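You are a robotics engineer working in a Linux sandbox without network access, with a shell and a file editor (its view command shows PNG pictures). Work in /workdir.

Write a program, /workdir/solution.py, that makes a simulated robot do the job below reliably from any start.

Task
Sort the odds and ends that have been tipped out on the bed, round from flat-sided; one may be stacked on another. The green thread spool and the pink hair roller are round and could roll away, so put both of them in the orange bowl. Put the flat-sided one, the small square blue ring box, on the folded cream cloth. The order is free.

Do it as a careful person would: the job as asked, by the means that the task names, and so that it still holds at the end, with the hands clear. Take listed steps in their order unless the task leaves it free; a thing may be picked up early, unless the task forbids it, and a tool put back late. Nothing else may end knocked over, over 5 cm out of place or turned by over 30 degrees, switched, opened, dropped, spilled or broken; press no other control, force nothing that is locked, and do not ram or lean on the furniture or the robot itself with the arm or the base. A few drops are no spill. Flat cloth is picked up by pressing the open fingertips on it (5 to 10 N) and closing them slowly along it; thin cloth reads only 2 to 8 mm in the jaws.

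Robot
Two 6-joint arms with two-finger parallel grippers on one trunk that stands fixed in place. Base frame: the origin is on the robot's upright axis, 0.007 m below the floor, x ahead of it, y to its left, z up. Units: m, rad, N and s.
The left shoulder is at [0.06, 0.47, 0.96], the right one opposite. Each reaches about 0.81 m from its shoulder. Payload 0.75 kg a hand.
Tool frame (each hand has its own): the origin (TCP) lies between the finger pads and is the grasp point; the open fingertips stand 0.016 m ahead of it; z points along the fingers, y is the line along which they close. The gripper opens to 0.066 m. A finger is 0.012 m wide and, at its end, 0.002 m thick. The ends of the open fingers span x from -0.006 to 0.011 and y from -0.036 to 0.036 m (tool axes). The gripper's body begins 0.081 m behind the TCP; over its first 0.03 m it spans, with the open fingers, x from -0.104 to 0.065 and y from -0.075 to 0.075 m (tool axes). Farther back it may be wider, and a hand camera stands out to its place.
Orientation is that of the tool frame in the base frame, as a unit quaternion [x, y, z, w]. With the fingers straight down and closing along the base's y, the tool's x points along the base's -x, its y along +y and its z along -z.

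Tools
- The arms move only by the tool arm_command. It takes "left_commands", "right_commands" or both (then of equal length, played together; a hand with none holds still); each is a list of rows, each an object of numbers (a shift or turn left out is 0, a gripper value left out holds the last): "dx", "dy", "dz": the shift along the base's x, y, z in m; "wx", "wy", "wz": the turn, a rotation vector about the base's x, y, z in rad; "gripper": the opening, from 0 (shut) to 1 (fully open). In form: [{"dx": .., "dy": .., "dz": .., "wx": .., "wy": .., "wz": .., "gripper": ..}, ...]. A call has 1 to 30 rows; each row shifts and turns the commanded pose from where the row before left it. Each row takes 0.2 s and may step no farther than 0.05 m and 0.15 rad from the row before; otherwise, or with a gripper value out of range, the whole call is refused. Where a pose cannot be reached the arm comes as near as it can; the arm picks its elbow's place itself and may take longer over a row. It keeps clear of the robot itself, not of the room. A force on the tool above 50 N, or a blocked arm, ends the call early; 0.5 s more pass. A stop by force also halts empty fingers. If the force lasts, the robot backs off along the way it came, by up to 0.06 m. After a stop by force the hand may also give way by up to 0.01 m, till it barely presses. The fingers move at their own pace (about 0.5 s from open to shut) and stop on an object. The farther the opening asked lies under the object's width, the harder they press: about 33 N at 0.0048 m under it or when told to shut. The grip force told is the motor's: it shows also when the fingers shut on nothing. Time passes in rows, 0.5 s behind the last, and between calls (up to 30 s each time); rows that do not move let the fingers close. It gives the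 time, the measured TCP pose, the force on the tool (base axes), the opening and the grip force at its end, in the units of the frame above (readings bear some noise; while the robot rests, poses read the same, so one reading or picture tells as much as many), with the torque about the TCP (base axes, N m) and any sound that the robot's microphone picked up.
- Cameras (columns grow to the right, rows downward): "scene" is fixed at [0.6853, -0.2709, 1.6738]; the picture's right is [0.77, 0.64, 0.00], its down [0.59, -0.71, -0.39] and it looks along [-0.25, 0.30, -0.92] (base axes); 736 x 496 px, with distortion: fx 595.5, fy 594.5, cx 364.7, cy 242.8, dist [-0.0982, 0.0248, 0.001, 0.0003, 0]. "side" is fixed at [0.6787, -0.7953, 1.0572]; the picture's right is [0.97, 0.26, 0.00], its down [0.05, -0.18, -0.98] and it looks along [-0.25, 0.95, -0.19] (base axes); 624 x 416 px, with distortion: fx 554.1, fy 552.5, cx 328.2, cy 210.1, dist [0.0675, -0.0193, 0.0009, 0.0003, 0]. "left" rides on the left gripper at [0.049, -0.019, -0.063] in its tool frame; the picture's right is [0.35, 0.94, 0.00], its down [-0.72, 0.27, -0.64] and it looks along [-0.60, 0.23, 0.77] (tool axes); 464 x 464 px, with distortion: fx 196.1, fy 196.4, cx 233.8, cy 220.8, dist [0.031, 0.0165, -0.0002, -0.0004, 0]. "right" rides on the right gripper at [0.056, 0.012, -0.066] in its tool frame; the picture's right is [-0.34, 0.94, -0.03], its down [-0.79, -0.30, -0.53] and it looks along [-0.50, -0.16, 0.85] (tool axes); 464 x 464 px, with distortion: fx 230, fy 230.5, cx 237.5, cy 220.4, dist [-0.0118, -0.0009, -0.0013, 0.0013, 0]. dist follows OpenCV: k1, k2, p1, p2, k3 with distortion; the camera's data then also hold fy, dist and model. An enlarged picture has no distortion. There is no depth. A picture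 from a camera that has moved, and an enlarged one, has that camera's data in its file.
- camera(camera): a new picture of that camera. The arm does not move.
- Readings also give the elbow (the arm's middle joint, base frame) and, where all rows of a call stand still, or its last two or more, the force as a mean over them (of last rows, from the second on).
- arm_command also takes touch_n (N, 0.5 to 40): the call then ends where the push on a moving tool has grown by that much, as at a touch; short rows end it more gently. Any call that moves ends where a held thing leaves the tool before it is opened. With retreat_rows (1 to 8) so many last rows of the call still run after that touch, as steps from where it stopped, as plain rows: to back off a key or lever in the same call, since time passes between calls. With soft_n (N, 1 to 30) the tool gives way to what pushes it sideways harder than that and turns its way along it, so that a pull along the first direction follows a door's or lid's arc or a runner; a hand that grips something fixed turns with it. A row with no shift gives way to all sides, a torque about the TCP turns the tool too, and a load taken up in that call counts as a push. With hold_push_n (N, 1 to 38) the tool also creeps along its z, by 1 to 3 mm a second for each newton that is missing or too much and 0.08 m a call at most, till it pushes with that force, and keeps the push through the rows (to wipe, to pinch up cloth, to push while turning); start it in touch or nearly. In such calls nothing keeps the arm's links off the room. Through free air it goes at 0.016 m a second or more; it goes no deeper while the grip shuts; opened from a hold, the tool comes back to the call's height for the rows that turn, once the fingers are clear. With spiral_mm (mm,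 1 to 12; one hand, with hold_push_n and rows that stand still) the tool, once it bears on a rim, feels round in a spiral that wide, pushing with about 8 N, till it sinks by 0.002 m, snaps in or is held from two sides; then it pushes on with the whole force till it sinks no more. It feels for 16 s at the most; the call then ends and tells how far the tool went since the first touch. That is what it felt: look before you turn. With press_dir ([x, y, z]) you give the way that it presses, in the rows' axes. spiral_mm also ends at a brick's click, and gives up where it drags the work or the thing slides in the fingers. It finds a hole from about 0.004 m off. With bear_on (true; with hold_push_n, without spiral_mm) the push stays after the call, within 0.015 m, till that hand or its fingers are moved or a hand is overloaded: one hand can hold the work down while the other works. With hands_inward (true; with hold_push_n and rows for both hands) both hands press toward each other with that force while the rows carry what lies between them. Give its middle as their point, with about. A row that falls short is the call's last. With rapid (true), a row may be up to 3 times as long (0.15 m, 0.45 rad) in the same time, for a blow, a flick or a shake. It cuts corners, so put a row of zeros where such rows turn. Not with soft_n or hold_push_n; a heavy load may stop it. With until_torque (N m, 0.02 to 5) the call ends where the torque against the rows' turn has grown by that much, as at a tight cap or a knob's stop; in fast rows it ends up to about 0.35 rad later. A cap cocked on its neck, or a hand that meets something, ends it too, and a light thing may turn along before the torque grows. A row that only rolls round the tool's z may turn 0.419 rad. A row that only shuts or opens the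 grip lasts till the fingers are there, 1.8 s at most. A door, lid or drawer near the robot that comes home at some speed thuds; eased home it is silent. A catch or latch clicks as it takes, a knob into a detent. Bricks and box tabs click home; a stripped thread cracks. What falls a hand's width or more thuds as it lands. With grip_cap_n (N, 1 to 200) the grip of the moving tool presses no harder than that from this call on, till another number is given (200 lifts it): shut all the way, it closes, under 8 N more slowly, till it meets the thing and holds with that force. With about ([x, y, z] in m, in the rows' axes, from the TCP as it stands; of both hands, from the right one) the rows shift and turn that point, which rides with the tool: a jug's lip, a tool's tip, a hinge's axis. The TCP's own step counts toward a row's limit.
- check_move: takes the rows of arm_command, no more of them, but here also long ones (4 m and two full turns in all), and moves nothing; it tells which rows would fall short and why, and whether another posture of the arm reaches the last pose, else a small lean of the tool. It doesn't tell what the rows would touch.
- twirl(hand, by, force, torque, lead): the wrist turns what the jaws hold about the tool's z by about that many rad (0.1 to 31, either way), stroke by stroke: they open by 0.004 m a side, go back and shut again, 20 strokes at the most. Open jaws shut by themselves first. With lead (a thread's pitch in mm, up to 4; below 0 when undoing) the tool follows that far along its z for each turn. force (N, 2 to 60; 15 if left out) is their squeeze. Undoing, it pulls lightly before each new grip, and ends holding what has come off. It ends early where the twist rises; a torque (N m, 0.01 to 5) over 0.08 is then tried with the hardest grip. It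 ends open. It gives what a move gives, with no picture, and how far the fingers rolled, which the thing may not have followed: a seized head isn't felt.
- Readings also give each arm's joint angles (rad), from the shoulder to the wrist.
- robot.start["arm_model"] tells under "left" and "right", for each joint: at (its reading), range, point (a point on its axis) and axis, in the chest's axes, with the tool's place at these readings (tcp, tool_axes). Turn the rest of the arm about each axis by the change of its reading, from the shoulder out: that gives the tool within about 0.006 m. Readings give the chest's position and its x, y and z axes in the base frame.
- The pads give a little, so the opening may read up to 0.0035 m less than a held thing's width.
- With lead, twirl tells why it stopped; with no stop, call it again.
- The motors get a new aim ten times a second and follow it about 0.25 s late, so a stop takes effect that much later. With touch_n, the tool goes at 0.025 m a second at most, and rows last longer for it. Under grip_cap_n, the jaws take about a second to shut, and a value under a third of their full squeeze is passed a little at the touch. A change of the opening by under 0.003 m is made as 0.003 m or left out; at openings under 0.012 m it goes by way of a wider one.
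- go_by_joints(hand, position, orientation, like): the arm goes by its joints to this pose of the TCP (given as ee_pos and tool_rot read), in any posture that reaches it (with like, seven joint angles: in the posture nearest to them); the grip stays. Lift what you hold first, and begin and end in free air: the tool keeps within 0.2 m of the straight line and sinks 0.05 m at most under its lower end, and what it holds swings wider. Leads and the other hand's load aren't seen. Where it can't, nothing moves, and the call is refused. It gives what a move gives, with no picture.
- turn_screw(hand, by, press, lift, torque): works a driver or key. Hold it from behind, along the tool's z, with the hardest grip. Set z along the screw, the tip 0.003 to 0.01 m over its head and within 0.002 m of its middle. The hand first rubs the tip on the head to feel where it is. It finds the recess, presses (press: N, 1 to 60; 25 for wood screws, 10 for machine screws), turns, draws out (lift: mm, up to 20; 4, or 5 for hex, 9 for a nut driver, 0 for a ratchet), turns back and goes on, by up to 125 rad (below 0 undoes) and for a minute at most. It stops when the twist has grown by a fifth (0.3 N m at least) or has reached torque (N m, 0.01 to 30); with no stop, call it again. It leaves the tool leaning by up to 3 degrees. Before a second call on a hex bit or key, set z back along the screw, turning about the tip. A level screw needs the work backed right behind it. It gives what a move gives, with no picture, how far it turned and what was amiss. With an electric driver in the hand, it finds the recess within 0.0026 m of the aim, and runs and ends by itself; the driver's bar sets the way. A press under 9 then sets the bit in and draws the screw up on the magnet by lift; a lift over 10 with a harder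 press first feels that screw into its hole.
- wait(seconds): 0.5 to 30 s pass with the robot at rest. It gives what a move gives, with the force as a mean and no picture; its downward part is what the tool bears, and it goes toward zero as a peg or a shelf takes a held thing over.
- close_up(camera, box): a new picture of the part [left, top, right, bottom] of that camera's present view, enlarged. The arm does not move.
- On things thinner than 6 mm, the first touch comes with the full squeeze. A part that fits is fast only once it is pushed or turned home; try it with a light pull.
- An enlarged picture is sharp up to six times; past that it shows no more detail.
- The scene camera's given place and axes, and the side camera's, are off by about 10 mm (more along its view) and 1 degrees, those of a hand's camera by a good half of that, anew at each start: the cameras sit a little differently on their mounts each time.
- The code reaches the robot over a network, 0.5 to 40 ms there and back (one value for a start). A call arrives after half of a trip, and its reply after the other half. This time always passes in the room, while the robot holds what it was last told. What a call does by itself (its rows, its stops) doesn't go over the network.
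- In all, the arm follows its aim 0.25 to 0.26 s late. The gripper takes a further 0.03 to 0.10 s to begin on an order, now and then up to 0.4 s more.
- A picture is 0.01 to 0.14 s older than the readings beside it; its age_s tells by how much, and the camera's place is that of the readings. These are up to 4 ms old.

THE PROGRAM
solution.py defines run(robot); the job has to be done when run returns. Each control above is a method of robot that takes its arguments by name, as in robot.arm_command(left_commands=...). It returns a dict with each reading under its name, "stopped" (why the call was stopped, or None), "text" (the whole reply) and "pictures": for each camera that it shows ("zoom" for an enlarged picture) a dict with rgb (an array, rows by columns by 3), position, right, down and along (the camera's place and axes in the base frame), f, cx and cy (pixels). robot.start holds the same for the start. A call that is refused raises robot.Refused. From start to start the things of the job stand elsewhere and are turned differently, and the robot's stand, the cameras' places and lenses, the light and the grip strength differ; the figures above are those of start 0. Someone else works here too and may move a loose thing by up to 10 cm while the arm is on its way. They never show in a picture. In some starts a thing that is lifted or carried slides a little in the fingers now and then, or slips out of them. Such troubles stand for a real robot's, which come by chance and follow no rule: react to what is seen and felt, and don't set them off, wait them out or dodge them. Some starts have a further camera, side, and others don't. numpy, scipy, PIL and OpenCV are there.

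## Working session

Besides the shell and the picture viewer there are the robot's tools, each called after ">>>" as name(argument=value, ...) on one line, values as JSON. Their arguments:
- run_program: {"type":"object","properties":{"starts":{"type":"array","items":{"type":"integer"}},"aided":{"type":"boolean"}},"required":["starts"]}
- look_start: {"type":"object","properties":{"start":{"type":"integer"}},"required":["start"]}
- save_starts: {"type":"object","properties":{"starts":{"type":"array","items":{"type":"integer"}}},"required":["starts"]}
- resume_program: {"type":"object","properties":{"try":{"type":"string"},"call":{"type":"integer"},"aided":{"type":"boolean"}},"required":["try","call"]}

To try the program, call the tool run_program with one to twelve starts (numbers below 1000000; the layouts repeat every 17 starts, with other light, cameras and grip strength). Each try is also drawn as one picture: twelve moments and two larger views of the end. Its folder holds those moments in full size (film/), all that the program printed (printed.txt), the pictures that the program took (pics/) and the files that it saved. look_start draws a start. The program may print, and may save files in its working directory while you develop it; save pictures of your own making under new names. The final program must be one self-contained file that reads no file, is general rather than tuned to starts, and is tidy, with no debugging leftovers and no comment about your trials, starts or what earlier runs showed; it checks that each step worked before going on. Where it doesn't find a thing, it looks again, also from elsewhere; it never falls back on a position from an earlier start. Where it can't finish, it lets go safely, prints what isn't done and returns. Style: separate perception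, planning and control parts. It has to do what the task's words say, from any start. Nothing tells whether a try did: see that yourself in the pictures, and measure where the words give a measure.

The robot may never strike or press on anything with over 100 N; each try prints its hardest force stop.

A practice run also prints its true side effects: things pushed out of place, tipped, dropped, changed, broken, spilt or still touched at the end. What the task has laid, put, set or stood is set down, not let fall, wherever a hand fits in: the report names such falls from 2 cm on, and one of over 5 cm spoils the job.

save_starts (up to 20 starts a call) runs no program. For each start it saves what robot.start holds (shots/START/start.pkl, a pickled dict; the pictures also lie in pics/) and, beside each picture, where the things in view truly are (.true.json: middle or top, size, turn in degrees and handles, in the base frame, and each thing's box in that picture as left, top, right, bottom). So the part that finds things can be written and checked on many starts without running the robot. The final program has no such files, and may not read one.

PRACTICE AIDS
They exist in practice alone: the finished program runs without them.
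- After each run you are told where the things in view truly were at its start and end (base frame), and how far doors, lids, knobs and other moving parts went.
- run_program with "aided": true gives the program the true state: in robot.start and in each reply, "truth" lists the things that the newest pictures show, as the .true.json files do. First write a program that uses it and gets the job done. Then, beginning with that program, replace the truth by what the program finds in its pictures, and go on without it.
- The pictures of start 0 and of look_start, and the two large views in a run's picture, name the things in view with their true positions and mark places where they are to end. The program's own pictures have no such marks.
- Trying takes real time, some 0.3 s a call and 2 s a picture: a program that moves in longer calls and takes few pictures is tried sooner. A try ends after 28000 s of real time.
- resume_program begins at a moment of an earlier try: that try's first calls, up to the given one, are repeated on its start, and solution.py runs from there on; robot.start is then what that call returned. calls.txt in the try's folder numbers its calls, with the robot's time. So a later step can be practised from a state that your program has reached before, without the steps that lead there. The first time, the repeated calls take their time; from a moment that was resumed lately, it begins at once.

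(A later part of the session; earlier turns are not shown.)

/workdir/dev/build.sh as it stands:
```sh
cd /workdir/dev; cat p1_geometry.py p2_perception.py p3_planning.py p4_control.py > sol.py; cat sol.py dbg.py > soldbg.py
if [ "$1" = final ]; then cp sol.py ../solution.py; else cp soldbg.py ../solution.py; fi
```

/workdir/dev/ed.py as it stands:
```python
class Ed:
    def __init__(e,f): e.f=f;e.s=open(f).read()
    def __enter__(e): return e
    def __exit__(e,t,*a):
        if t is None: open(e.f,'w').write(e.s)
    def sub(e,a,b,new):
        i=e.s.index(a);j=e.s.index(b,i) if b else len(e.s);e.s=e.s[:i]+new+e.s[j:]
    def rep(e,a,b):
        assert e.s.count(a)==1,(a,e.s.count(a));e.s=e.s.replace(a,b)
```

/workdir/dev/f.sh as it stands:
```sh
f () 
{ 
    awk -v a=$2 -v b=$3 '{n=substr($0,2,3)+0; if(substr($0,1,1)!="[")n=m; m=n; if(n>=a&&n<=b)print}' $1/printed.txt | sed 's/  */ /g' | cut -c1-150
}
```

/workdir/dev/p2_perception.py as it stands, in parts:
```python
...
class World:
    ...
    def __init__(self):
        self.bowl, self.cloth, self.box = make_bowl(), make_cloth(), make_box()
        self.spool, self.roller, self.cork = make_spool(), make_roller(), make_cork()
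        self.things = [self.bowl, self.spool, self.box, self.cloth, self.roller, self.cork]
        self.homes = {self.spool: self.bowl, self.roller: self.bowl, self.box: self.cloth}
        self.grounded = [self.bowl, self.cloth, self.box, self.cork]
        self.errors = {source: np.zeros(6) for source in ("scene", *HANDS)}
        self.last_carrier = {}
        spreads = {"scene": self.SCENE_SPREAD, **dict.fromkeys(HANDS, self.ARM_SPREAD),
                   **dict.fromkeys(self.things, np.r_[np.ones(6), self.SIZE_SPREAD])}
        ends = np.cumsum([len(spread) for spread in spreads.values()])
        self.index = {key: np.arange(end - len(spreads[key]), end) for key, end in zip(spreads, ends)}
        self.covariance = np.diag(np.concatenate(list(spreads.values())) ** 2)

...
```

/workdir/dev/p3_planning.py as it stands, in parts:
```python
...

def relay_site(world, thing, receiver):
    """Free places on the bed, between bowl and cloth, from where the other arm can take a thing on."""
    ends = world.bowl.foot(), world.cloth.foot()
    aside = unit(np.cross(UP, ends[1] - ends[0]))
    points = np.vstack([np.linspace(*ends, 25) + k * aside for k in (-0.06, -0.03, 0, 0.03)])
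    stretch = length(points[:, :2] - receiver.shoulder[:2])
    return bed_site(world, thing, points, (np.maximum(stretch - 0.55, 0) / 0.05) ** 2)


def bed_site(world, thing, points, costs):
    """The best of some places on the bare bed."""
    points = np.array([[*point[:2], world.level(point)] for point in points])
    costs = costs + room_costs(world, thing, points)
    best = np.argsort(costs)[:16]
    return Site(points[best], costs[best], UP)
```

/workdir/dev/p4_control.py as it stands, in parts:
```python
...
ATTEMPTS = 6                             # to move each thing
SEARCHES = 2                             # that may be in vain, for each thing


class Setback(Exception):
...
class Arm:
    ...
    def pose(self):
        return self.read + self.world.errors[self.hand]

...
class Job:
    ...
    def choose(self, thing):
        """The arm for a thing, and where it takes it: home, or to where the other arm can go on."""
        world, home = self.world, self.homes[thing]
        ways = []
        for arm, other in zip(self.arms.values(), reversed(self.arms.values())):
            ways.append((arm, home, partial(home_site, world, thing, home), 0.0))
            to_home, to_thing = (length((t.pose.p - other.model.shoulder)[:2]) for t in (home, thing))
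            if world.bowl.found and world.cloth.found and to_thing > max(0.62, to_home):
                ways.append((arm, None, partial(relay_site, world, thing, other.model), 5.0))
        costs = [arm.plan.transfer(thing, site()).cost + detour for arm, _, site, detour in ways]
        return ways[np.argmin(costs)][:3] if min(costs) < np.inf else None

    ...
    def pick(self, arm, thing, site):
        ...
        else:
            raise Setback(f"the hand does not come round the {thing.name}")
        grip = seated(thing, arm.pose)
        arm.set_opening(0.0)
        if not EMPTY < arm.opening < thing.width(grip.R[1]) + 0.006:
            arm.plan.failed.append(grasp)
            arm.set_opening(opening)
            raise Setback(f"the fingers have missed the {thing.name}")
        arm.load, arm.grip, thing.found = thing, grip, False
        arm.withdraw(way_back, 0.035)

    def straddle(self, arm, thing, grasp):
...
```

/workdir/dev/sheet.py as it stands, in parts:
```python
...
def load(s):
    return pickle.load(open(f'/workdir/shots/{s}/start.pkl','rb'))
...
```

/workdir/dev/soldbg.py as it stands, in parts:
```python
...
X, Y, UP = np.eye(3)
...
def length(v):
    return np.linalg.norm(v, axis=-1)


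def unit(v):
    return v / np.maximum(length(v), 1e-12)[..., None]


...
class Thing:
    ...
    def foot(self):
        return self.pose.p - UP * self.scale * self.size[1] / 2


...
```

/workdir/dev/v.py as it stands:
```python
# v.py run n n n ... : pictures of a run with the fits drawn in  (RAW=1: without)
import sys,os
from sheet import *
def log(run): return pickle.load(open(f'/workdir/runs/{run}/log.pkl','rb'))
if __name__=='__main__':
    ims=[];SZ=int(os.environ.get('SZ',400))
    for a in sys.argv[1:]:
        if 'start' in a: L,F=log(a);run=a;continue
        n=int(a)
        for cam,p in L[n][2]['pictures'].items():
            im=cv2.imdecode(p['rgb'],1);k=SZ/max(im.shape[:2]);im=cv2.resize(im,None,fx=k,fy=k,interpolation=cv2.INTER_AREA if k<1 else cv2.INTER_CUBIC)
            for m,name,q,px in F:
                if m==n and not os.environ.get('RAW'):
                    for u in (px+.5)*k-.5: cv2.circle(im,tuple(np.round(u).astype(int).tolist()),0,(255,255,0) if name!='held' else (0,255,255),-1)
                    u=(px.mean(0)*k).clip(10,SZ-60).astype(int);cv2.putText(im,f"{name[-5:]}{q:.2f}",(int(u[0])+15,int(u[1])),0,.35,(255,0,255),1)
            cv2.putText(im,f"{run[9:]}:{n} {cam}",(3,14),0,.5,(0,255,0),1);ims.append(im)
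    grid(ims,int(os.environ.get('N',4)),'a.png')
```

View /workdir/view/a.png

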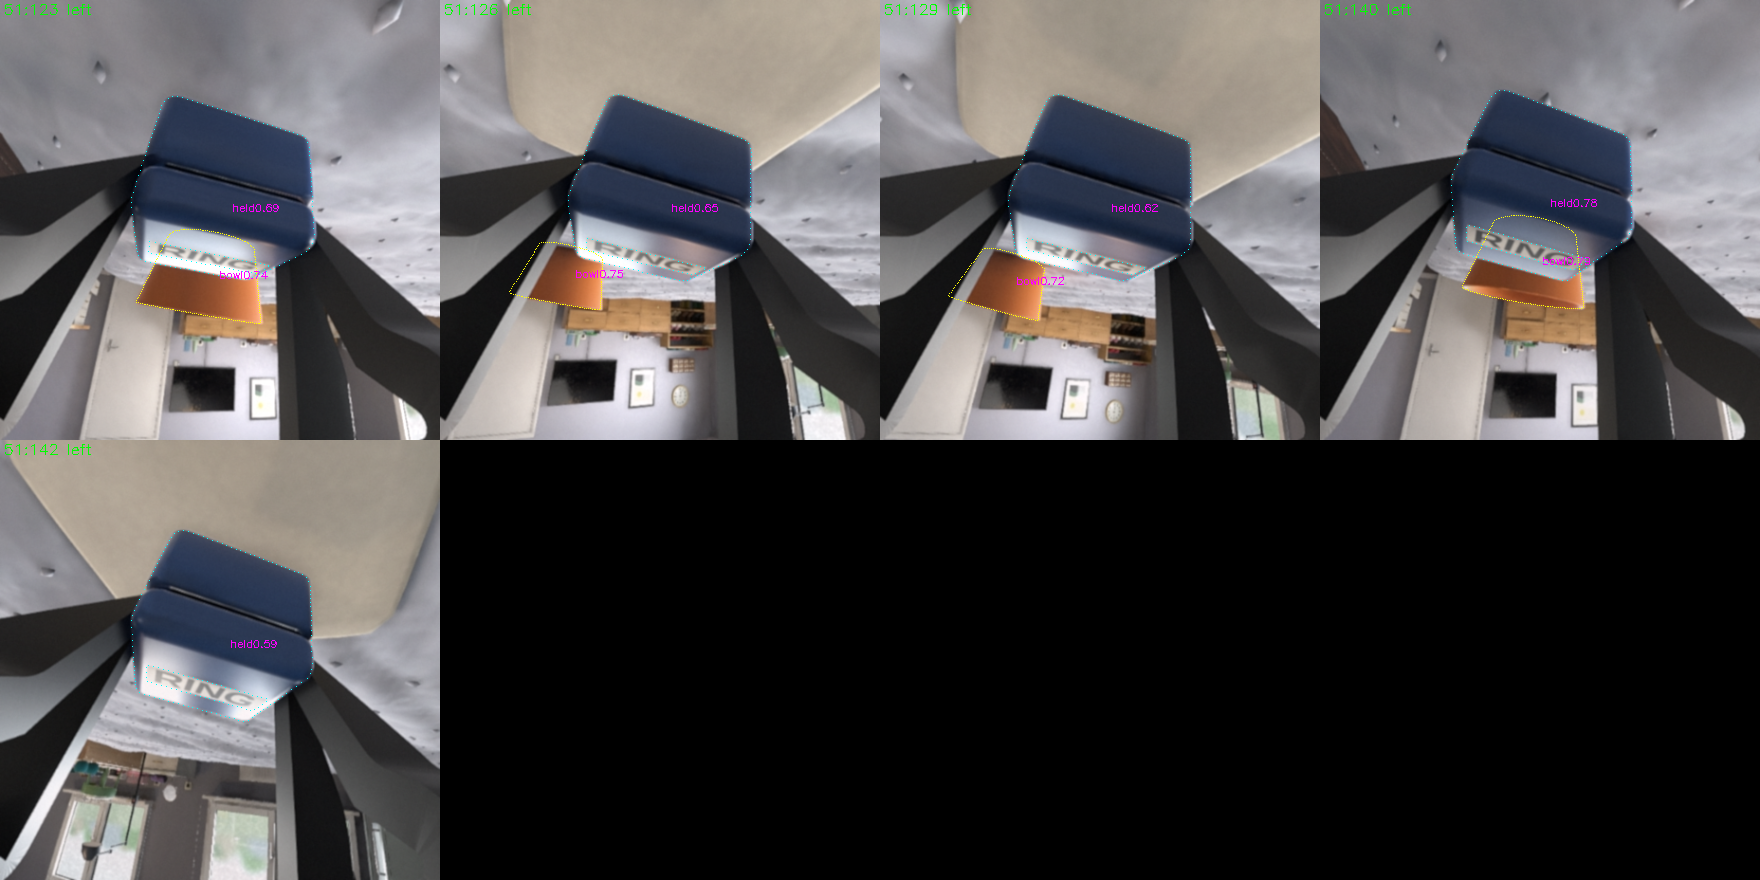

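```bash
cd /workdir/dev; cat build.sh; cat inject.py; PYTHONPATH=. python - <<'E'
from ed import Ed
with Ed('p4_control.py') as e:
    e.rep('''SEARCHES = 2                             # that may be in vain, for each thing
''','''SEARCHES = 2                             # that may be in vain, for each thing
RELAY_COST = 40                          # of setting a thing down on the way, where it may roll off
''')
    e.rep('''        """The arm for a thing, and where it takes it: home, or to where the other arm can go on."""
        world, home = self.world, self.homes[thing]
        ways = []
''','''        """The arm for a thing, and where it takes it: home, or at a pinch to where the other arm can go on."""
        world, home = self.world, self.homes[thing]
        may_relay = self.attempts[thing] > 2 and world.bowl.found and world.cloth.found
        ways = []
''')
    e.rep('''            if world.bowl.found and world.cloth.found and to_thing > max(0.62, to_home):
                ways.append((arm, None, partial(relay_site, world, thing, other.model), 5.0))
''','''            if may_relay and to_thing > max(0.62, to_home):
                ways.append((arm, None, partial(relay_site, world, thing, other.model), RELAY_COST))
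''')
    e.rep('''        arm.load, arm.grip, thing.found = thing, grip, False
''','''        arm.load, arm.grip, thing.found = thing, grip, False
        self.world.vacated.append(thing.pose.p)
''')
with Ed('p2_perception.py') as e:
    e.rep('''        self.errors = {source''','''        self.vacated = []  # places where a thing has rested
        self.errors = {source''')
with Ed('p3_planning.py') as e:
    e.sub('def relay_site','def bed_site','''def relay_site(world, thing, receiver):
    """Free places from where the other arm can take a thing on: vacated ones, else between bowl and cloth."""
    ends = world.bowl.foot(), world.cloth.foot()
    aside = unit(np.cross(UP, ends[1] - ends[0]))
    untried = np.vstack([np.linspace(*ends, 25) + k * aside for k in (-0.06, -0.03, 0, 0.03)])
    points = np.vstack([untried, *world.vacated])
    costs = (np.maximum(length(points[:, :2] - receiver.shoulder[:2]) - 0.55, 0) / 0.05) ** 2
    costs[:len(untried)] += 6
    away = length(points - thing.pose.p) > 0.04
    return bed_site(world, thing, points[away], costs[away])


''')
E
sed -n '/^def relay_site/,$p' p3_planning.py
```

```text
cd /workdir/dev; cat p1_geometry.py p2_perception.py p3_planning.py p4_control.py > sol.py; cat sol.py dbg.py > soldbg.py
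if [ "$1" = final ]; then cp sol.py ../solution.py; else cp soldbg.py ../solution.py; fi

# ---- development only: let each load go once in mid-carry, to test the recovery ----
_send0 = Arm._send
def _send1(arm, rows, **k):
    rng = _S.setdefault('rng', np.random.default_rng(int(abs(sum(arm.robot.start['pictures']['scene']['position'])) * 1e6)))
    done = _S.setdefault('dropped', set())
    if arm.load and arm.load not in done and sum(abs(r.get('dy', 0)) for r in rows) > .06:
        done.add(arm.load); n = int(rng.uniform(.1, .8) * len(rows)); _say('Looking: INJECT', arm.load.name, n, len(rows))
        rep = arm.robot.arm_command(**{arm.hand + '_commands': rows[:n] + [dict(rows[n], gripper=min(1, arm.opening / .066 + .15)), {}, {}, {}, {'gripper': 0}]})
        arm._take_reading(rep); arm._restart(); raise Setback('injected slip')
    return _send0(arm, rows, **k)
Arm._send = _send1
def relay_site(world, thing, receiver):
    """Free places from where the other arm can take a thing on: vacated ones, else between bowl and cloth."""
    ends = world.bowl.foot(), world.cloth.foot()
    aside = unit(np.cross(UP, ends[1] - ends[0]))
    untried = np.vstack([np.linspace(*ends, 25) + k * aside for k in (-0.06, -0.03, 0, 0.03)])
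    points = np.vstack([untried, *world.vacated])
    costs = (np.maximum(length(points[:, :2] - receiver.shoulder[:2]) - 0.55, 0) / 0.05) ** 2
    costs[:len(untried)] += 6
    away = length(points - thing.pose.p) > 0.04
    return bed_site(world, thing, points[away], costs[away])


def bed_site(world, thing, points, costs):
    """The best of some places on the bare bed."""
    points = np.array([[*point[:2], world.level(point)] for point in points])
    costs = costs + room_costs(world, thing, points)
    best = np.argsort(costs)[:16]
    return Site(points[best], costs[best], UP)
```

```bash
cd /workdir/dev; sh build.sh; python -c "import ast;ast.parse(open('/workdir/solution.py').read())"; cat odd.sh brief.sh
```

```text
for d in /workdir/runs/$1_start*; do echo "$(basename $d): $(grep -E "Looking|BLOCKED|SEARCH|Not done|Error|!!|Done" $d/printed.txt | sed 's/  */ /g' | cut -c1-70 | sed 's/Done: the.*/Done/' | tr '\n' ';') picks $(grep -c PICK $d/printed.txt) bad $(grep -c BAD $d/printed.txt) miss $(grep MISS $d/printed.txt | grep -vc cork)"; done
grep -E "PICK|PUT|SEARCH|UNLOAD|INSPECT|Looking|SURVEY|TOUCH|BLOCKED|BAD|jaws 0.0 |Done|Not done|Error|!!|Trace" $1/printed.txt | sed -e 's/SURVEY.*/SURVEY/' | cut -c1-${2:-110}
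```

>>> run_program(starts=[95,112,129,146,163,180], aided=true)

```text
start 95: the program ran to its end; ended at 208 s after 144 calls; force stops 0; side effects: none; picture: runs/013_start95/film.png
truly, at the start (base frame, m): thread spool middle [0.436, 0.093, 0.78], turned 40.0 degrees; drip bowl middle [0.606, -0.064, 0.735], turned 32.0 degrees; hair roller middle [0.471, 0.0, 0.736], turned 163.0 degrees; ring box middle [0.437, 0.093, 0.725], turned 39.0 degrees; polishing cloth middle [0.348, 0.265, 0.716], turned 39.0 degrees; ring box lid middle [0.436, 0.092, 0.745], turned to -0.0 degrees (shut 0.0, open 100.0); cork middle [0.574, 0.089, 0.712], turned 80.0 degrees
truly, at the end (base frame, m): thread spool middle [0.603, -0.106, 0.717], turned 24.0 degrees; drip bowl middle [0.606, -0.064, 0.735], turned 32.0 degrees; hair roller middle [0.604, -0.064, 0.71], turned -53.0 degrees; ring box middle [0.35, 0.262, 0.734], turned 44.0 degrees; polishing cloth middle [0.347, 0.265, 0.716], turned 39.0 degrees; ring box lid middle [0.349, 0.26, 0.754], turned to -0.0 degrees (shut 0.0, open 100.0)
truly, parts that move: ring box lid turns from 0 (shut) to 100 (open) degrees: -0 at the start, -0 to -0 on the way, -0 at the end

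start 112: the program ran to its end; ended at 195 s after 145 calls; force stops 0; side effects: none; picture: runs/013_start112/film.png
truly, at the start (base frame, m): thread spool middle [0.436, 0.093, 0.78], turned 40.0 degrees; drip bowl middle [0.606, -0.065, 0.735], turned 31.0 degrees; hair roller middle [0.47, 0.004, 0.736], turned 163.0 degrees; ring box middle [0.437, 0.093, 0.725], turned 39.0 degrees; polishing cloth middle [0.348, 0.265, 0.716], turned 39.0 degrees; ring box lid middle [0.436, 0.092, 0.745], turned to -0.0 degrees (shut 0.0, open 100.0); cork middle [0.574, 0.089, 0.712], turned 80.0 degrees
truly, at the end (base frame, m): thread spool middle [0.583, -0.101, 0.717], turned 38.0 degrees; drip bowl middle [0.605, -0.066, 0.735], turned 31.0 degrees; hair roller middle [0.585, -0.06, 0.724], turned 133.0 degrees; ring box middle [0.349, 0.262, 0.734], turned 45.0 degrees; polishing cloth middle [0.348, 0.265, 0.716], turned 39.0 degrees; ring box lid middle [0.348, 0.26, 0.754], turned to -0.0 degrees (shut 0.0, open 100.0)
truly, parts that move: ring box lid turns from 0 (shut) to 100 (open) degrees: -0 at the start, -0 to -0 on the way, -0 at the end

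start 129: the program ran to its end; ended at 194 s after 140 calls; force stops 0; side effects: none; picture: runs/013_start129/film.png
truly, at the start (base frame, m): thread spool middle [0.437, 0.093, 0.78], turned 41.0 degrees; drip bowl middle [0.606, -0.065, 0.735], turned 31.0 degrees; hair roller middle [0.47, 0.004, 0.736], turned 163.0 degrees; ring box middle [0.437, 0.093, 0.725], turned 39.0 degrees; polishing cloth middle [0.348, 0.265, 0.716], turned 39.0 degrees; ring box lid middle [0.436, 0.092, 0.745], turned to -0.0 degrees (shut 0.0, open 100.0); cork middle [0.574, 0.089, 0.712], turned 80.0 degrees
truly, at the end (base frame, m): thread spool middle [0.584, -0.1, 0.717], turned 11.0 degrees; drip bowl middle [0.606, -0.065, 0.735], turned 31.0 degrees; hair roller middle [0.586, -0.068, 0.723], turned 153.0 degrees; ring box middle [0.352, 0.272, 0.735], turned 75.0 degrees; polishing cloth middle [0.346, 0.265, 0.716], turned 39.0 degrees; ring box lid middle [0.352, 0.271, 0.755], turned to -0.0 degrees (shut 0.0, open 100.0)
truly, parts that move: ring box lid turns from 0 (shut) to 100 (open) degrees: -0 at the start, -0 to -0 on the way, -0 at the end

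start 146: the program ran to its end; ended at 358 s after 228 calls; force stops 0; side effects: spool on the floor; picture: runs/013_start146/film.png
truly, at the start (base frame, m): thread spool middle [0.436, 0.093, 0.78], turned 40.0 degrees; drip bowl middle [0.606, -0.065, 0.735], turned 33.0 degrees; hair roller middle [0.47, 0.003, 0.736], turned 163.0 degrees; ring box middle [0.437, 0.093, 0.725], turned 39.0 degrees; polishing cloth middle [0.348, 0.265, 0.716], turned 39.0 degrees; ring box lid middle [0.436, 0.092, 0.745], turned to -0.0 degrees (shut 0.0, open 100.0); cork middle [0.574, 0.089, 0.712], turned 80.0 degrees
truly, at the end (base frame, m): thread spool middle [0.3, -0.137, 0.016], turned -71.0 degrees; drip bowl middle [0.606, -0.065, 0.735], turned 33.0 degrees; hair roller middle [0.587, -0.047, 0.726], turned 157.0 degrees; ring box middle [0.347, 0.265, 0.735], turned 14.0 degrees; polishing cloth middle [0.348, 0.265, 0.716], turned 39.0 degrees; ring box lid middle [0.346, 0.263, 0.755], turned to -0.0 degrees (shut 0.0, open 100.0)
truly, parts that move: ring box lid turns from 0 (shut) to 100 (open) degrees: -0 at the start, -0 to -0 on the way, -0 at the end

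start 163: the simulator could not run this start; take another

start 180: the simulator could not run this start; take another
```

```bash
cd /workdir; sh dev/odd.sh 013; sh dev/brief.sh runs/013_start146; . dev/f.sh; f runs/013_start146 8 45 | grep -v "see \(right\|left\|scene\) \(bowl\|cork\|roller\|cloth\)" | cut -c1-200
```

```text
013_start112: Done; picks 3 bad 7 miss 2
013_start129: Done; picks 3 bad 0 miss 0
013_start146: [ 38 56.1] BLOCKED True 1,3,16 load at 593,-69,754 axis 7,-7,99 tilt 2;Looking again: something is in the way of the thread spool;[ 53 73.6] BLOCKED True 3,1,28 load at 589,-59,768 axis 12,-17,98 tilt;Looking again: something is in the way of the thread spool;[ 75 94.2] !! heard: thud, thud;[ 90 106.3] SEARCH right thread spool;[103 153.5] SEARCH left thread spool;[108 166.2] SEARCH right bowl;[111 173.3] SEARCH right thread spool;Looking again: no hand can take the thread spool to the bowl;[127 196.9] SEARCH right thread spool;[174 289.6] SEARCH right thread spool;[225 346.3] SEARCH right thread spool;Done; picks 3 bad 5 miss 30
013_start95: Done; picks 3 bad 1 miss 0
[  8   6.5] SURVEY
[ 10  17.1] INSPECT right bowl
[ 14  20.9] PICK right thread spool 
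[ 25  40.2]   jaws 0.0 0.0255 23.0
[ 26  41.8] PUT right bowl  
[ 38  56.1] BLOCKED True 1,3,16 load at 593,-69,754 axis 7,-7,99 tilt 25
Looking again: something is in the way of the thread spool
[ 42  60.4] SURVEY
[ 42  60.4] PUT right bowl  
[ 53  73.6] BLOCKED True 3,1,28 load at 589,-59,768 axis 12,-17,98 tilt 26
Looking again: something is in the way of the thread spool
[ 53  73.6] PUT right   
[ 74  92.7] TOUCHED True -0,-0,17 load at 396,39,727 axis 1,1,100 tilt 25
[ 75  94.2]    !! heard: thud, thud
[ 90 106.3] SURVEY
[ 90 106.3] SEARCH right thread spool
[103 153.5] SEARCH left thread spool
[107 157.7]    see left   spool q0.52 p 568,-123,762 z -55,54,64 s1.01 err 268,14,746 MOVED BAD
[108 166.2] SEARCH right bowl
[111 173.3] SEARCH right thread spool
[117 188.9]    see right  spool q0.52 p 557,-84,764 z -70,-27,66 s1.01 err 257,53,748 MOVED BAD
Looking again: no hand can take the thread spool to the bowl
[127 196.9] SURVEY
[127 196.9] SEARCH right thread spool
[133 216.1]    see right  spool q0.50 p 560,-82,761 z -70,-27,66 s1.01 err 260,55,745  BAD
[134 224.7] INSPECT right bowl
[134 224.7] PICK right hair roller 
[145 258.3]   jaws 0.0 0.0255 23.2
[146 259.8] PUT right bowl  
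[160 276.1] TOUCHED False 0,1,2 load at 587,-35,742 axis -8,-34,94 tilt 31
[174 289.6] SURVEY
[174 289.6] SEARCH right thread spool
[176 296.8]    see right  spool q0.79 p 572,-46,762 z -26,-44,86 s1.01 err 272,91,746 MOVED BAD
[177 304.0] INSPECT left cloth
[182 308.3] PICK left ring box 
[198 324.0]   jaws 0.0 0.0488 22.9
[199 325.5] PUT left cloth  
[213 336.4] TOUCHED False -1,1,2 load at 344,269,744 axis -1,-7,100 tilt 4
[225 346.3] SURVEY
[225 346.3] SEARCH right thread spool
[227 354.0]    see right  spool q0.76 p 572,-46,764 z -27,-41,87 s1.01 err 272,91,748  BAD
Done: the spool and the roller are in the bowl, the ring box is on the cloth.
[ 8 6.5] SURVEY [ 0.1 -0.2 0.1 -0.1 -0. 0. ] cpu 2.3
[ 8 6.5] plan right thread spool 14.5 tilt 24 q [ 57. 76. 29. -6. 52. -39.] cpu 4.2
[ 8 6.5] plan left thread spool inf cpu 0.7
[ 9 17.1] move r 333,-75,960 short -0,1,3 Fz -4.6 trim 1,1,-2 o 0.0659
[ 10 17.1] cal right True [(0.98, array([ 50.5, 14.3, -80.2])), (0.89, array([ 50.5, 14.2, -80.2]))]
[ 10 17.1] INSPECT right bowl
[ 11 19.4] move r 525,-127,973 short -1,-1,5 Fz -7.9 trim 0,1,2 o 0.0659
[ 12 19.4] see right spool q0.84 p 446,90,773 z -15,-5,99 s0.99 err 10,-3,-7 
[ 12 19.4] see right ng box q0.91 p 436,88,718 z -7,-4,100 s0.99 err 0,-4,-15 
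[ 12 19.4] glance r -1,-5,-3,1,3,3 cpu 0.3
[ 13 20.9] move r 559,-104,880 short 1,-1,-2 Fz 5.5 trim 1,0,0 o 0.0659
[ 14 20.9] glance r 1,-7,-5,1,3,4 cpu 0.1
[ 14 20.9] PICK right thread spool 
[ 14 20.9] plan right thread spool 14.8 tilt 30 q [ 55. 72. 36. 6. 42. -19.] cpu 2.7
[ 15 24.6] jaws 0.046822999571619096 0.047 0.1
[ 16 26.6] move r 403,36,899 short -0,2,5 Fz -1.5 trim 1,2,4 o 0.047
[ 17 26.6] see right spool q0.87 p 433,98,772 z -8,-6,100 s1.00 err -3,5,-8 
[ 17 26.6] see right ng box q0.80 p 433,97,724 z -6,-5,100 s0.99 err -4,4,-9 
[ 17 26.6] glance r 1,-8,-6,0,2,2 cpu 0.3
[ 17 26.6] plan right thread spool 15.2 tilt 30 q [ 56. 73. 34. 3. 43. -11.] cpu 2.7
[ 17 26.6] jaws 0.047045728821855586 0.047 0.0
[ 18 31.5] move r 420,75,832 short 0,1,0 Fz 2.0 trim 1,3,4 o 0.047
[ 19 31.5] see right spool q0.90 p 432,97,773 z -7,-5,100 s1.01 err -4,4,-7 
[ 19 31.5] see right ng box q0.77 p 431,96,724 z -5,-5,100 s0.99 err -6,4,-8 
[ 19 31.5] glance r 2,-8,-6,0,2,2 cpu 0.3
[ 19 31.5] plan right thread spool 14.8 tilt 30 q [ 56. 72. 35. 4. 43. -12.] cpu 2.8
[ 20 35.5] move r 423,81,821 short 1,2,1 Fz 3.2 trim 1,3,4 o 0.047
[ 21 36.4] move r 426,86,810 short 2,1,1 Fz 1.4 trim 2,4,4 o 0.047
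[ 22 37.4] move r 428,91,800 short 1,0,0 Fz 3.0 trim 2,4,4 o 0.047
[ 23 38.5] move r 431,97,789 short -0,2,2 Fz 4.0 trim 2,4,4 o 0.047
[ 24 38.5] see right spool q0.91 p 432,97,773 z -6,-5,100 s1.01 err -4,4,-7 
[ 24 38.5] see right ng box q0.83 p 431,96,725 z -5,-4,100 s0.98 err -6,3,-8 
[ 24 38.5] glance r 3,-7,-6,0,2,2 cpu 0.3
[ 25 40.2] jaws 0.0 0.0255 23.0
[ 26 41.8] move r 424,80,818 short -2,1,3 Fz -5.0 trim 1,5,7 o 0.0255
[ 26 41.8] PUT right bowl 
[ 27 41.8] see right ng box q0.83 p 431,96,724 z -5,-4,100 s0.99 err -6,3,-8 
[ 27 41.8] grip q0.82 7,-0,12 -44,-0,-90 was 6,0,13 -43,0,-90
[ 27 41.8] glance r 2,-7,-7,0,2,2 cpu 0.2
[ 27 41.8] place 13.8 589,-62,735 rise 0.016 gap 7 q [ 33. 82. 25. 18. 51. -19.] cpu 1.5
[ 28 44.4] move r 426,79,851 short 0,0,1 Fz -8.7 trim 1,5,8 o 0.0255
[ 29 46.9] move r 589,-62,851 short 2,-1,-2 Fz -1.0 trim 2,4,6 o 0.0255
[ 30 46.9] grip q0.79 8,-0,15 -44,-0,-90 was 7,-0,12 -44,-0,-90
[ 30 46.9] glance r 0,-3,-3,1,3,2 cpu 0.1
[ 30 46.9] place 13.1 593,-73,735 rise 0.0 gap -0 q [ 34. 80. 30. 12. 47. -16.] cpu 1.5
[ 31 49.5] move r 585,-59,846 short -0,-1,-0 Fz 6.0 trim 2,3,6 o 0.0255
[ 32 50.6] move r 586,-60,834 short 1,-1,2 Fz 4.9 trim 3,3,6 o 0.0255
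[ 33 51.5] move r 587,-62,823 short 2,-1,0 Fz 6.0 trim 3,3,6 o 0.0255
[ 34 52.4] move r 588,-64,812 short 2,0,2 Fz 4.0 trim 4,3,6 o 0.0255
[ 35 53.4] move r 589,-66,800 short 1,-1,1 Fz 5.2 trim 4,3,6 o 0.0255
[ 36 54.3] move r 590,-68,789 short 1,1,4 Fz 3.2 trim 4,3,6 o 0.0255
[ 37 55.2] move r 591,-69,777 short -2,-1,-3 Fz 4.3 trim 4,3,6 o 0.0255
[ 38 56.1] move r 592,-71,766 short -2,-2,-5 Fz 5.0 trim 3,2,6 o 0.0255
[ 38 56.1] BLOCKED True 1,3,16 load at 593,-69,754 axis 7,-7,99 tilt 25
Looking again: something is in the way of the thread spool
[ 39 57.6] move r 594,-70,851 short 1,-3,-0 Fz -8.9 trim 4,0,6 o 0.0255
[ 40 60.4] move r 426,80,851 short -2,1,-1 Fz 1.9 trim 2,1,5 o 0.0255
[ 42 60.4] see scene ng box q0.91 p 431,95,723 z -5,-5,100 s0.99 err -6,2,-9 
[ 42 60.4] SURVEY [ 0.5 6.4 4.1 0.3 -0.2 0. ] cpu 0.4
[ 42 60.4] PUT right bowl 
[ 43 60.4] see right ng box q0.89 p 431,97,725 z -5,-5,100 s0.99 err -6,5,-8 
[ 43 60.4] grip q0.76 9,-0,19 -44,0,-90 was 8,-0,15 -44,-0,-90
[ 43 60.4] glance r 1,-7,-6,1,2,2 cpu 0.2
[ 43 60.4] place 10.8 589,-63,741 rise 0.0 gap 2 q [35. 79. 30. 12. 47. 0.] cpu 1.5
[ 44 63.1] move r 428,74,858 short 1,1,2 Fz -7.9 trim 3,2,7 o 0.0255
[ 45 65.6] move r 589,-63,858 short -1,2,-2 Fz 2.1 trim 2,3,5 o 0.0255
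```

```bash
cd /workdir; . dev/f.sh; f runs/013_start146 46 80 | grep -v "see \(right\|left\|scene\) \(cork\|roller\|cloth\)" | cut -c1-200;  f runs/013_start146 10 43 | grep "bowl q"; cd dev; python - <<'E'
import pickle,numpy as np
L,F=pickle.load(open('/workdir/runs/013_start146/log.pkl','rb'))
for n in list(range(31,39))+list(range(47,54)):
    r=L[n][2]; print(n,r['right_ee_pos'],r['right_joint angles'],r['right_ft_force'],r['right_ft_torque'])
E
SZ=440 N=4 python v.py 013_start146 30 46 54 77 107 117 176 227
```

```text
[ 46 65.6] see right bowl q0.86 p 601,-62,731 z -0,-12,99 s0.99 err -5,3,-4 
[ 46 65.6] grip q0.84 9,-0,18 -44,-0,-90 was 9,-0,19 -44,0,-90
[ 46 65.6] glance r 1,-3,-3,1,2,2 cpu 0.2
[ 46 65.6] place 10.9 589,-64,740 rise 0.0 gap 2 q [35. 79. 30. 12. 47. 1.] cpu 1.4
[ 47 68.1] move r 590,-62,850 short 1,1,3 Fz 1.4 trim 3,4,5 o 0.0255
[ 48 69.1] move r 590,-62,839 short -2,-0,-2 Fz 3.3 trim 2,4,5 o 0.0255
[ 49 70.0] move r 590,-62,827 short -0,1,0 Fz 5.3 trim 2,4,5 o 0.0255
[ 50 70.9] move r 589,-63,816 short 1,1,1 Fz 5.0 trim 2,4,5 o 0.0255
[ 51 71.8] move r 589,-63,805 short 0,1,0 Fz 3.5 trim 2,4,5 o 0.0255
[ 52 72.7] move r 589,-63,794 short -1,0,-1 Fz 3.3 trim 2,4,5 o 0.0255
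[ 53 73.6] move r 589,-63,783 short -3,-1,-5 Fz 5.2 trim 1,4,5 o 0.0255
[ 53 73.6] BLOCKED True 3,1,28 load at 589,-59,768 axis 12,-17,98 tilt 26
Looking again: something is in the way of the thread spool
[ 53 73.6] PUT right 
[ 54 73.6] grip q0.93 9,-0,18 -44,-0,-90 was 9,-0,18 -44,-0,-90
[ 54 73.6] glance r 1,-3,-3,1,2,2 cpu 0.1
[ 54 73.6] place 2.0 397,38,750 rise 0.0 gap 23 q [56. 64. 60. 3. 32. -7.] cpu 0.0
[ 55 75.1] move r 592,-63,855 short -0,-1,2 Fz -8.5 trim 1,3,7 o 0.0255
[ 56 77.6] move r 397,38,855 short -1,-3,-1 Fz -4.0 trim 0,1,6 o 0.0255
[ 57 77.6] see right ng box q0.83 p 430,98,726 z -5,-5,100 s0.99 err -6,5,-7 
[ 57 77.6] grip q0.78 9,-0,18 -44,-0,-90 was 9,-0,18 -44,-0,-90
[ 57 77.6] glance r 1,-5,-5,0,3,1 cpu 0.2
[ 57 77.6] place 2.0 397,39,751 rise 0.0 gap 23 q [56. 64. 59. 3. 32. -6.] cpu 0.0
[ 58 78.8] move r 397,38,843 short 3,1,-2 Fz 5.3 trim 1,1,6 o 0.0255
[ 59 79.7] move r 397,38,831 short 0,2,-2 Fz 5.9 trim 1,2,6 o 0.0255
[ 60 80.6] move r 397,38,819 short -0,2,-2 Fz 5.7 trim 1,2,6 o 0.0255
[ 61 81.5] move r 397,38,807 short -0,2,-3 Fz 5.8 trim 1,3,6 o 0.0255
[ 62 82.5] move r 397,39,795 short 0,1,-2 Fz 5.3 trim 1,3,6 o 0.0255
[ 63 83.4] move r 397,39,783 short 2,2,-2 Fz 5.6 trim 2,4,6 o 0.0255
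[ 64 84.4] move r 397,39,771 short 1,-1,-4 Fz 4.2 trim 2,4,6 o 0.0255
[ 65 84.4] grip q0.78 9,-0,19 -44,-0,-90 was 9,-0,18 -44,-0,-90
[ 65 84.4] glance r 2,-7,-4,1,3,1 cpu 0.3
[ 65 84.4] place 2.1 396,40,751 rise 0.0 gap 24 q [56. 64. 59. 3. 32. -6.] cpu 0.0
[ 66 85.4] move r 397,39,771 short -1,-1,-4 Fz 5.6 trim 2,3,6 o 0.0255
[ 67 86.3] move r 397,39,767 short -1,-2,-7 Fz 4.6 trim 1,2,6 o 0.0255
[ 68 87.3] move r 397,39,763 short -2,-2,-7 Fz 5.2 trim 1,2,6 o 0.0255
[ 69 88.3] move r 397,39,759 short -0,-1,-7 Fz 4.1 trim 1,1,6 o 0.0255
[ 70 89.2] move r 397,39,755 short 0,0,-6 Fz 4.4 trim 1,1,6 o 0.0255
[ 71 90.1] move r 397,39,751 short 2,2,-4 Fz 5.3 trim 1,2,6 o 0.0255
[ 72 91.0] move r 397,39,747 short 2,2,-2 Fz 6.4 trim 2,3,6 o 0.0255
[ 73 91.7] move r 396,39,743 short 1,2,-4 Fz 9.6 trim 2,3,6 o 0.0255
[ 74 92.7] move r 396,39,739 short 0,0,-9 Fz 15.0 trim 2,3,6 o 0.0255
[ 74 92.7] TOUCHED True -0,-0,17 load at 396,39,727 axis 1,1,100 tilt 25
[ 75 94.2] !! heard: thud, thud
[ 75 94.2] jaws 0.04728248423034114 0.0477 0.1
[ 76 96.2] move r 396,40,793 short 3,1,2 Fz -9.0 trim 4,4,7 o 0.0477
[ 77 96.2] MISS thread spool [0.02, 0.02, 0.58, 0.58, 0.08, 0.12, 0.15]
[ 77 96.2] see right ng box q0.84 p 429,99,726 z -4,-5,100 s0.99 err -7,7,-7 
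[ 77 96.2] glance r 2,-6,-4,0,3,1 cpu 3.7
[ 78 101.2] move r 394,39,888 short -3,-4,-3 Fz -10.2 trim 2,1,5 o 0.0477
[ 79 105.3] move r 310,-470,1050 short -4,1,-11 Fz -8.0 trim -1,2,-4 o 0.0477
[ 80 106.3] jaws 0.066 0.0659 0.1
[ 80 106.3] jaws 0.066 0.0659 0.2
[ 12 19.4] see right bowl q0.87 p 606,-72,731 z -2,-10,99 s0.99 err -0,-7,-4 
[ 14 20.9] see right bowl q0.82 p 603,-64,732 z -1,-12,99 s0.99 err -3,1,-3 
[ 41 60.4] see scene bowl q0.93 p 602,-63,731 z -0,-12,99 s0.99 err -4,2,-4 
31 [0.5851, -0.0547, 0.8487] [0.607, 1.016, 0.0, 0.698, 0.251, 0.995, -0.213] [4.5, 3.6, 6.0] [-0.18, 0.36, 0.04]
32 [0.5849, -0.0565, 0.8354] [0.611, 1.026, 0.0, 0.719, 0.234, 0.965, -0.216] [4.2, 3.2, 4.9] [-0.12, 0.34, 0.09]
33 [0.5854, -0.0577, 0.8256] [0.611, 1.031, 0.0, 0.742, 0.227, 0.934, -0.218] [4.9, 2.9, 6.0] [-0.14, 0.38, 0.06]
34 [0.586, -0.0611, 0.8125] [0.611, 1.045, 0.0, 0.757, 0.211, 0.909, -0.22] [-8.9, -6.7, 4.0] [0.09, 0.07, -0.05]
35 [0.5883, -0.0622, 0.8017] [0.611, 1.063, 0.0, 0.757, 0.201, 0.888, -0.222] [1.9, 0.5, 5.2] [-0.09, 0.43, 0.07]
36 [0.589, -0.0658, 0.7879] [0.611, 1.079, 0.0, 0.771, 0.183, 0.86, -0.218] [-14.8, -11.3, 3.2] [0.21, -0.11, -0.07]
37 [0.5924, -0.0655, 0.7835] [0.611, 1.087, 0.0, 0.771, 0.175, 0.833, -0.218] [-3.3, -3.1, 4.3] [-0.14, 0.44, 0.03]
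38 [0.5941, -0.0666, 0.7735] [0.614, 1.103, 0.0, 0.777, 0.154, 0.806, -0.213] [0.8, 0.2, 5.0] [-0.16, 0.41, 0.05]
47 [0.5881, -0.0594, 0.8503] [0.632, 0.977, 0.0, 0.764, 0.124, 0.929, 0.115] [-14.9, -11.4, 1.4] [0.3, -0.23, -0.05]
48 [0.5905, -0.0583, 0.8446] [0.632, 0.991, 0.0, 0.757, 0.122, 0.913, 0.115] [-6.1, -4.6, 3.3] [-0.18, 0.39, 0.02]
49 [0.5888, -0.0594, 0.8307] [0.632, 1.005, 0.0, 0.778, 0.126, 0.888, 0.112] [4.9, 2.9, 5.3] [-0.21, 0.34, 0.02]
50 [0.5878, -0.0599, 0.8182] [0.632, 1.018, 0.0, 0.794, 0.129, 0.864, 0.106] [-2.3, -0.3, 5.0] [-0.19, 0.04, 0.0]
51 [0.5882, -0.0599, 0.8084] [0.632, 1.037, 0.0, 0.791, 0.129, 0.852, 0.105] [-23.5, -16.9, 3.5] [-0.17, 0.43, 0.04]
52 [0.5892, -0.0601, 0.7981] [0.632, 1.054, 0.0, 0.789, 0.127, 0.833, 0.106] [-19.6, -15.2, 3.3] [-0.1, 0.31, 0.03]
53 [0.5912, -0.0592, 0.7914] [0.632, 1.068, 0.0, 0.789, 0.127, 0.81, 0.108] [3.7, 1.9, 5.2] [-0.27, 0.33, 0.04]
```

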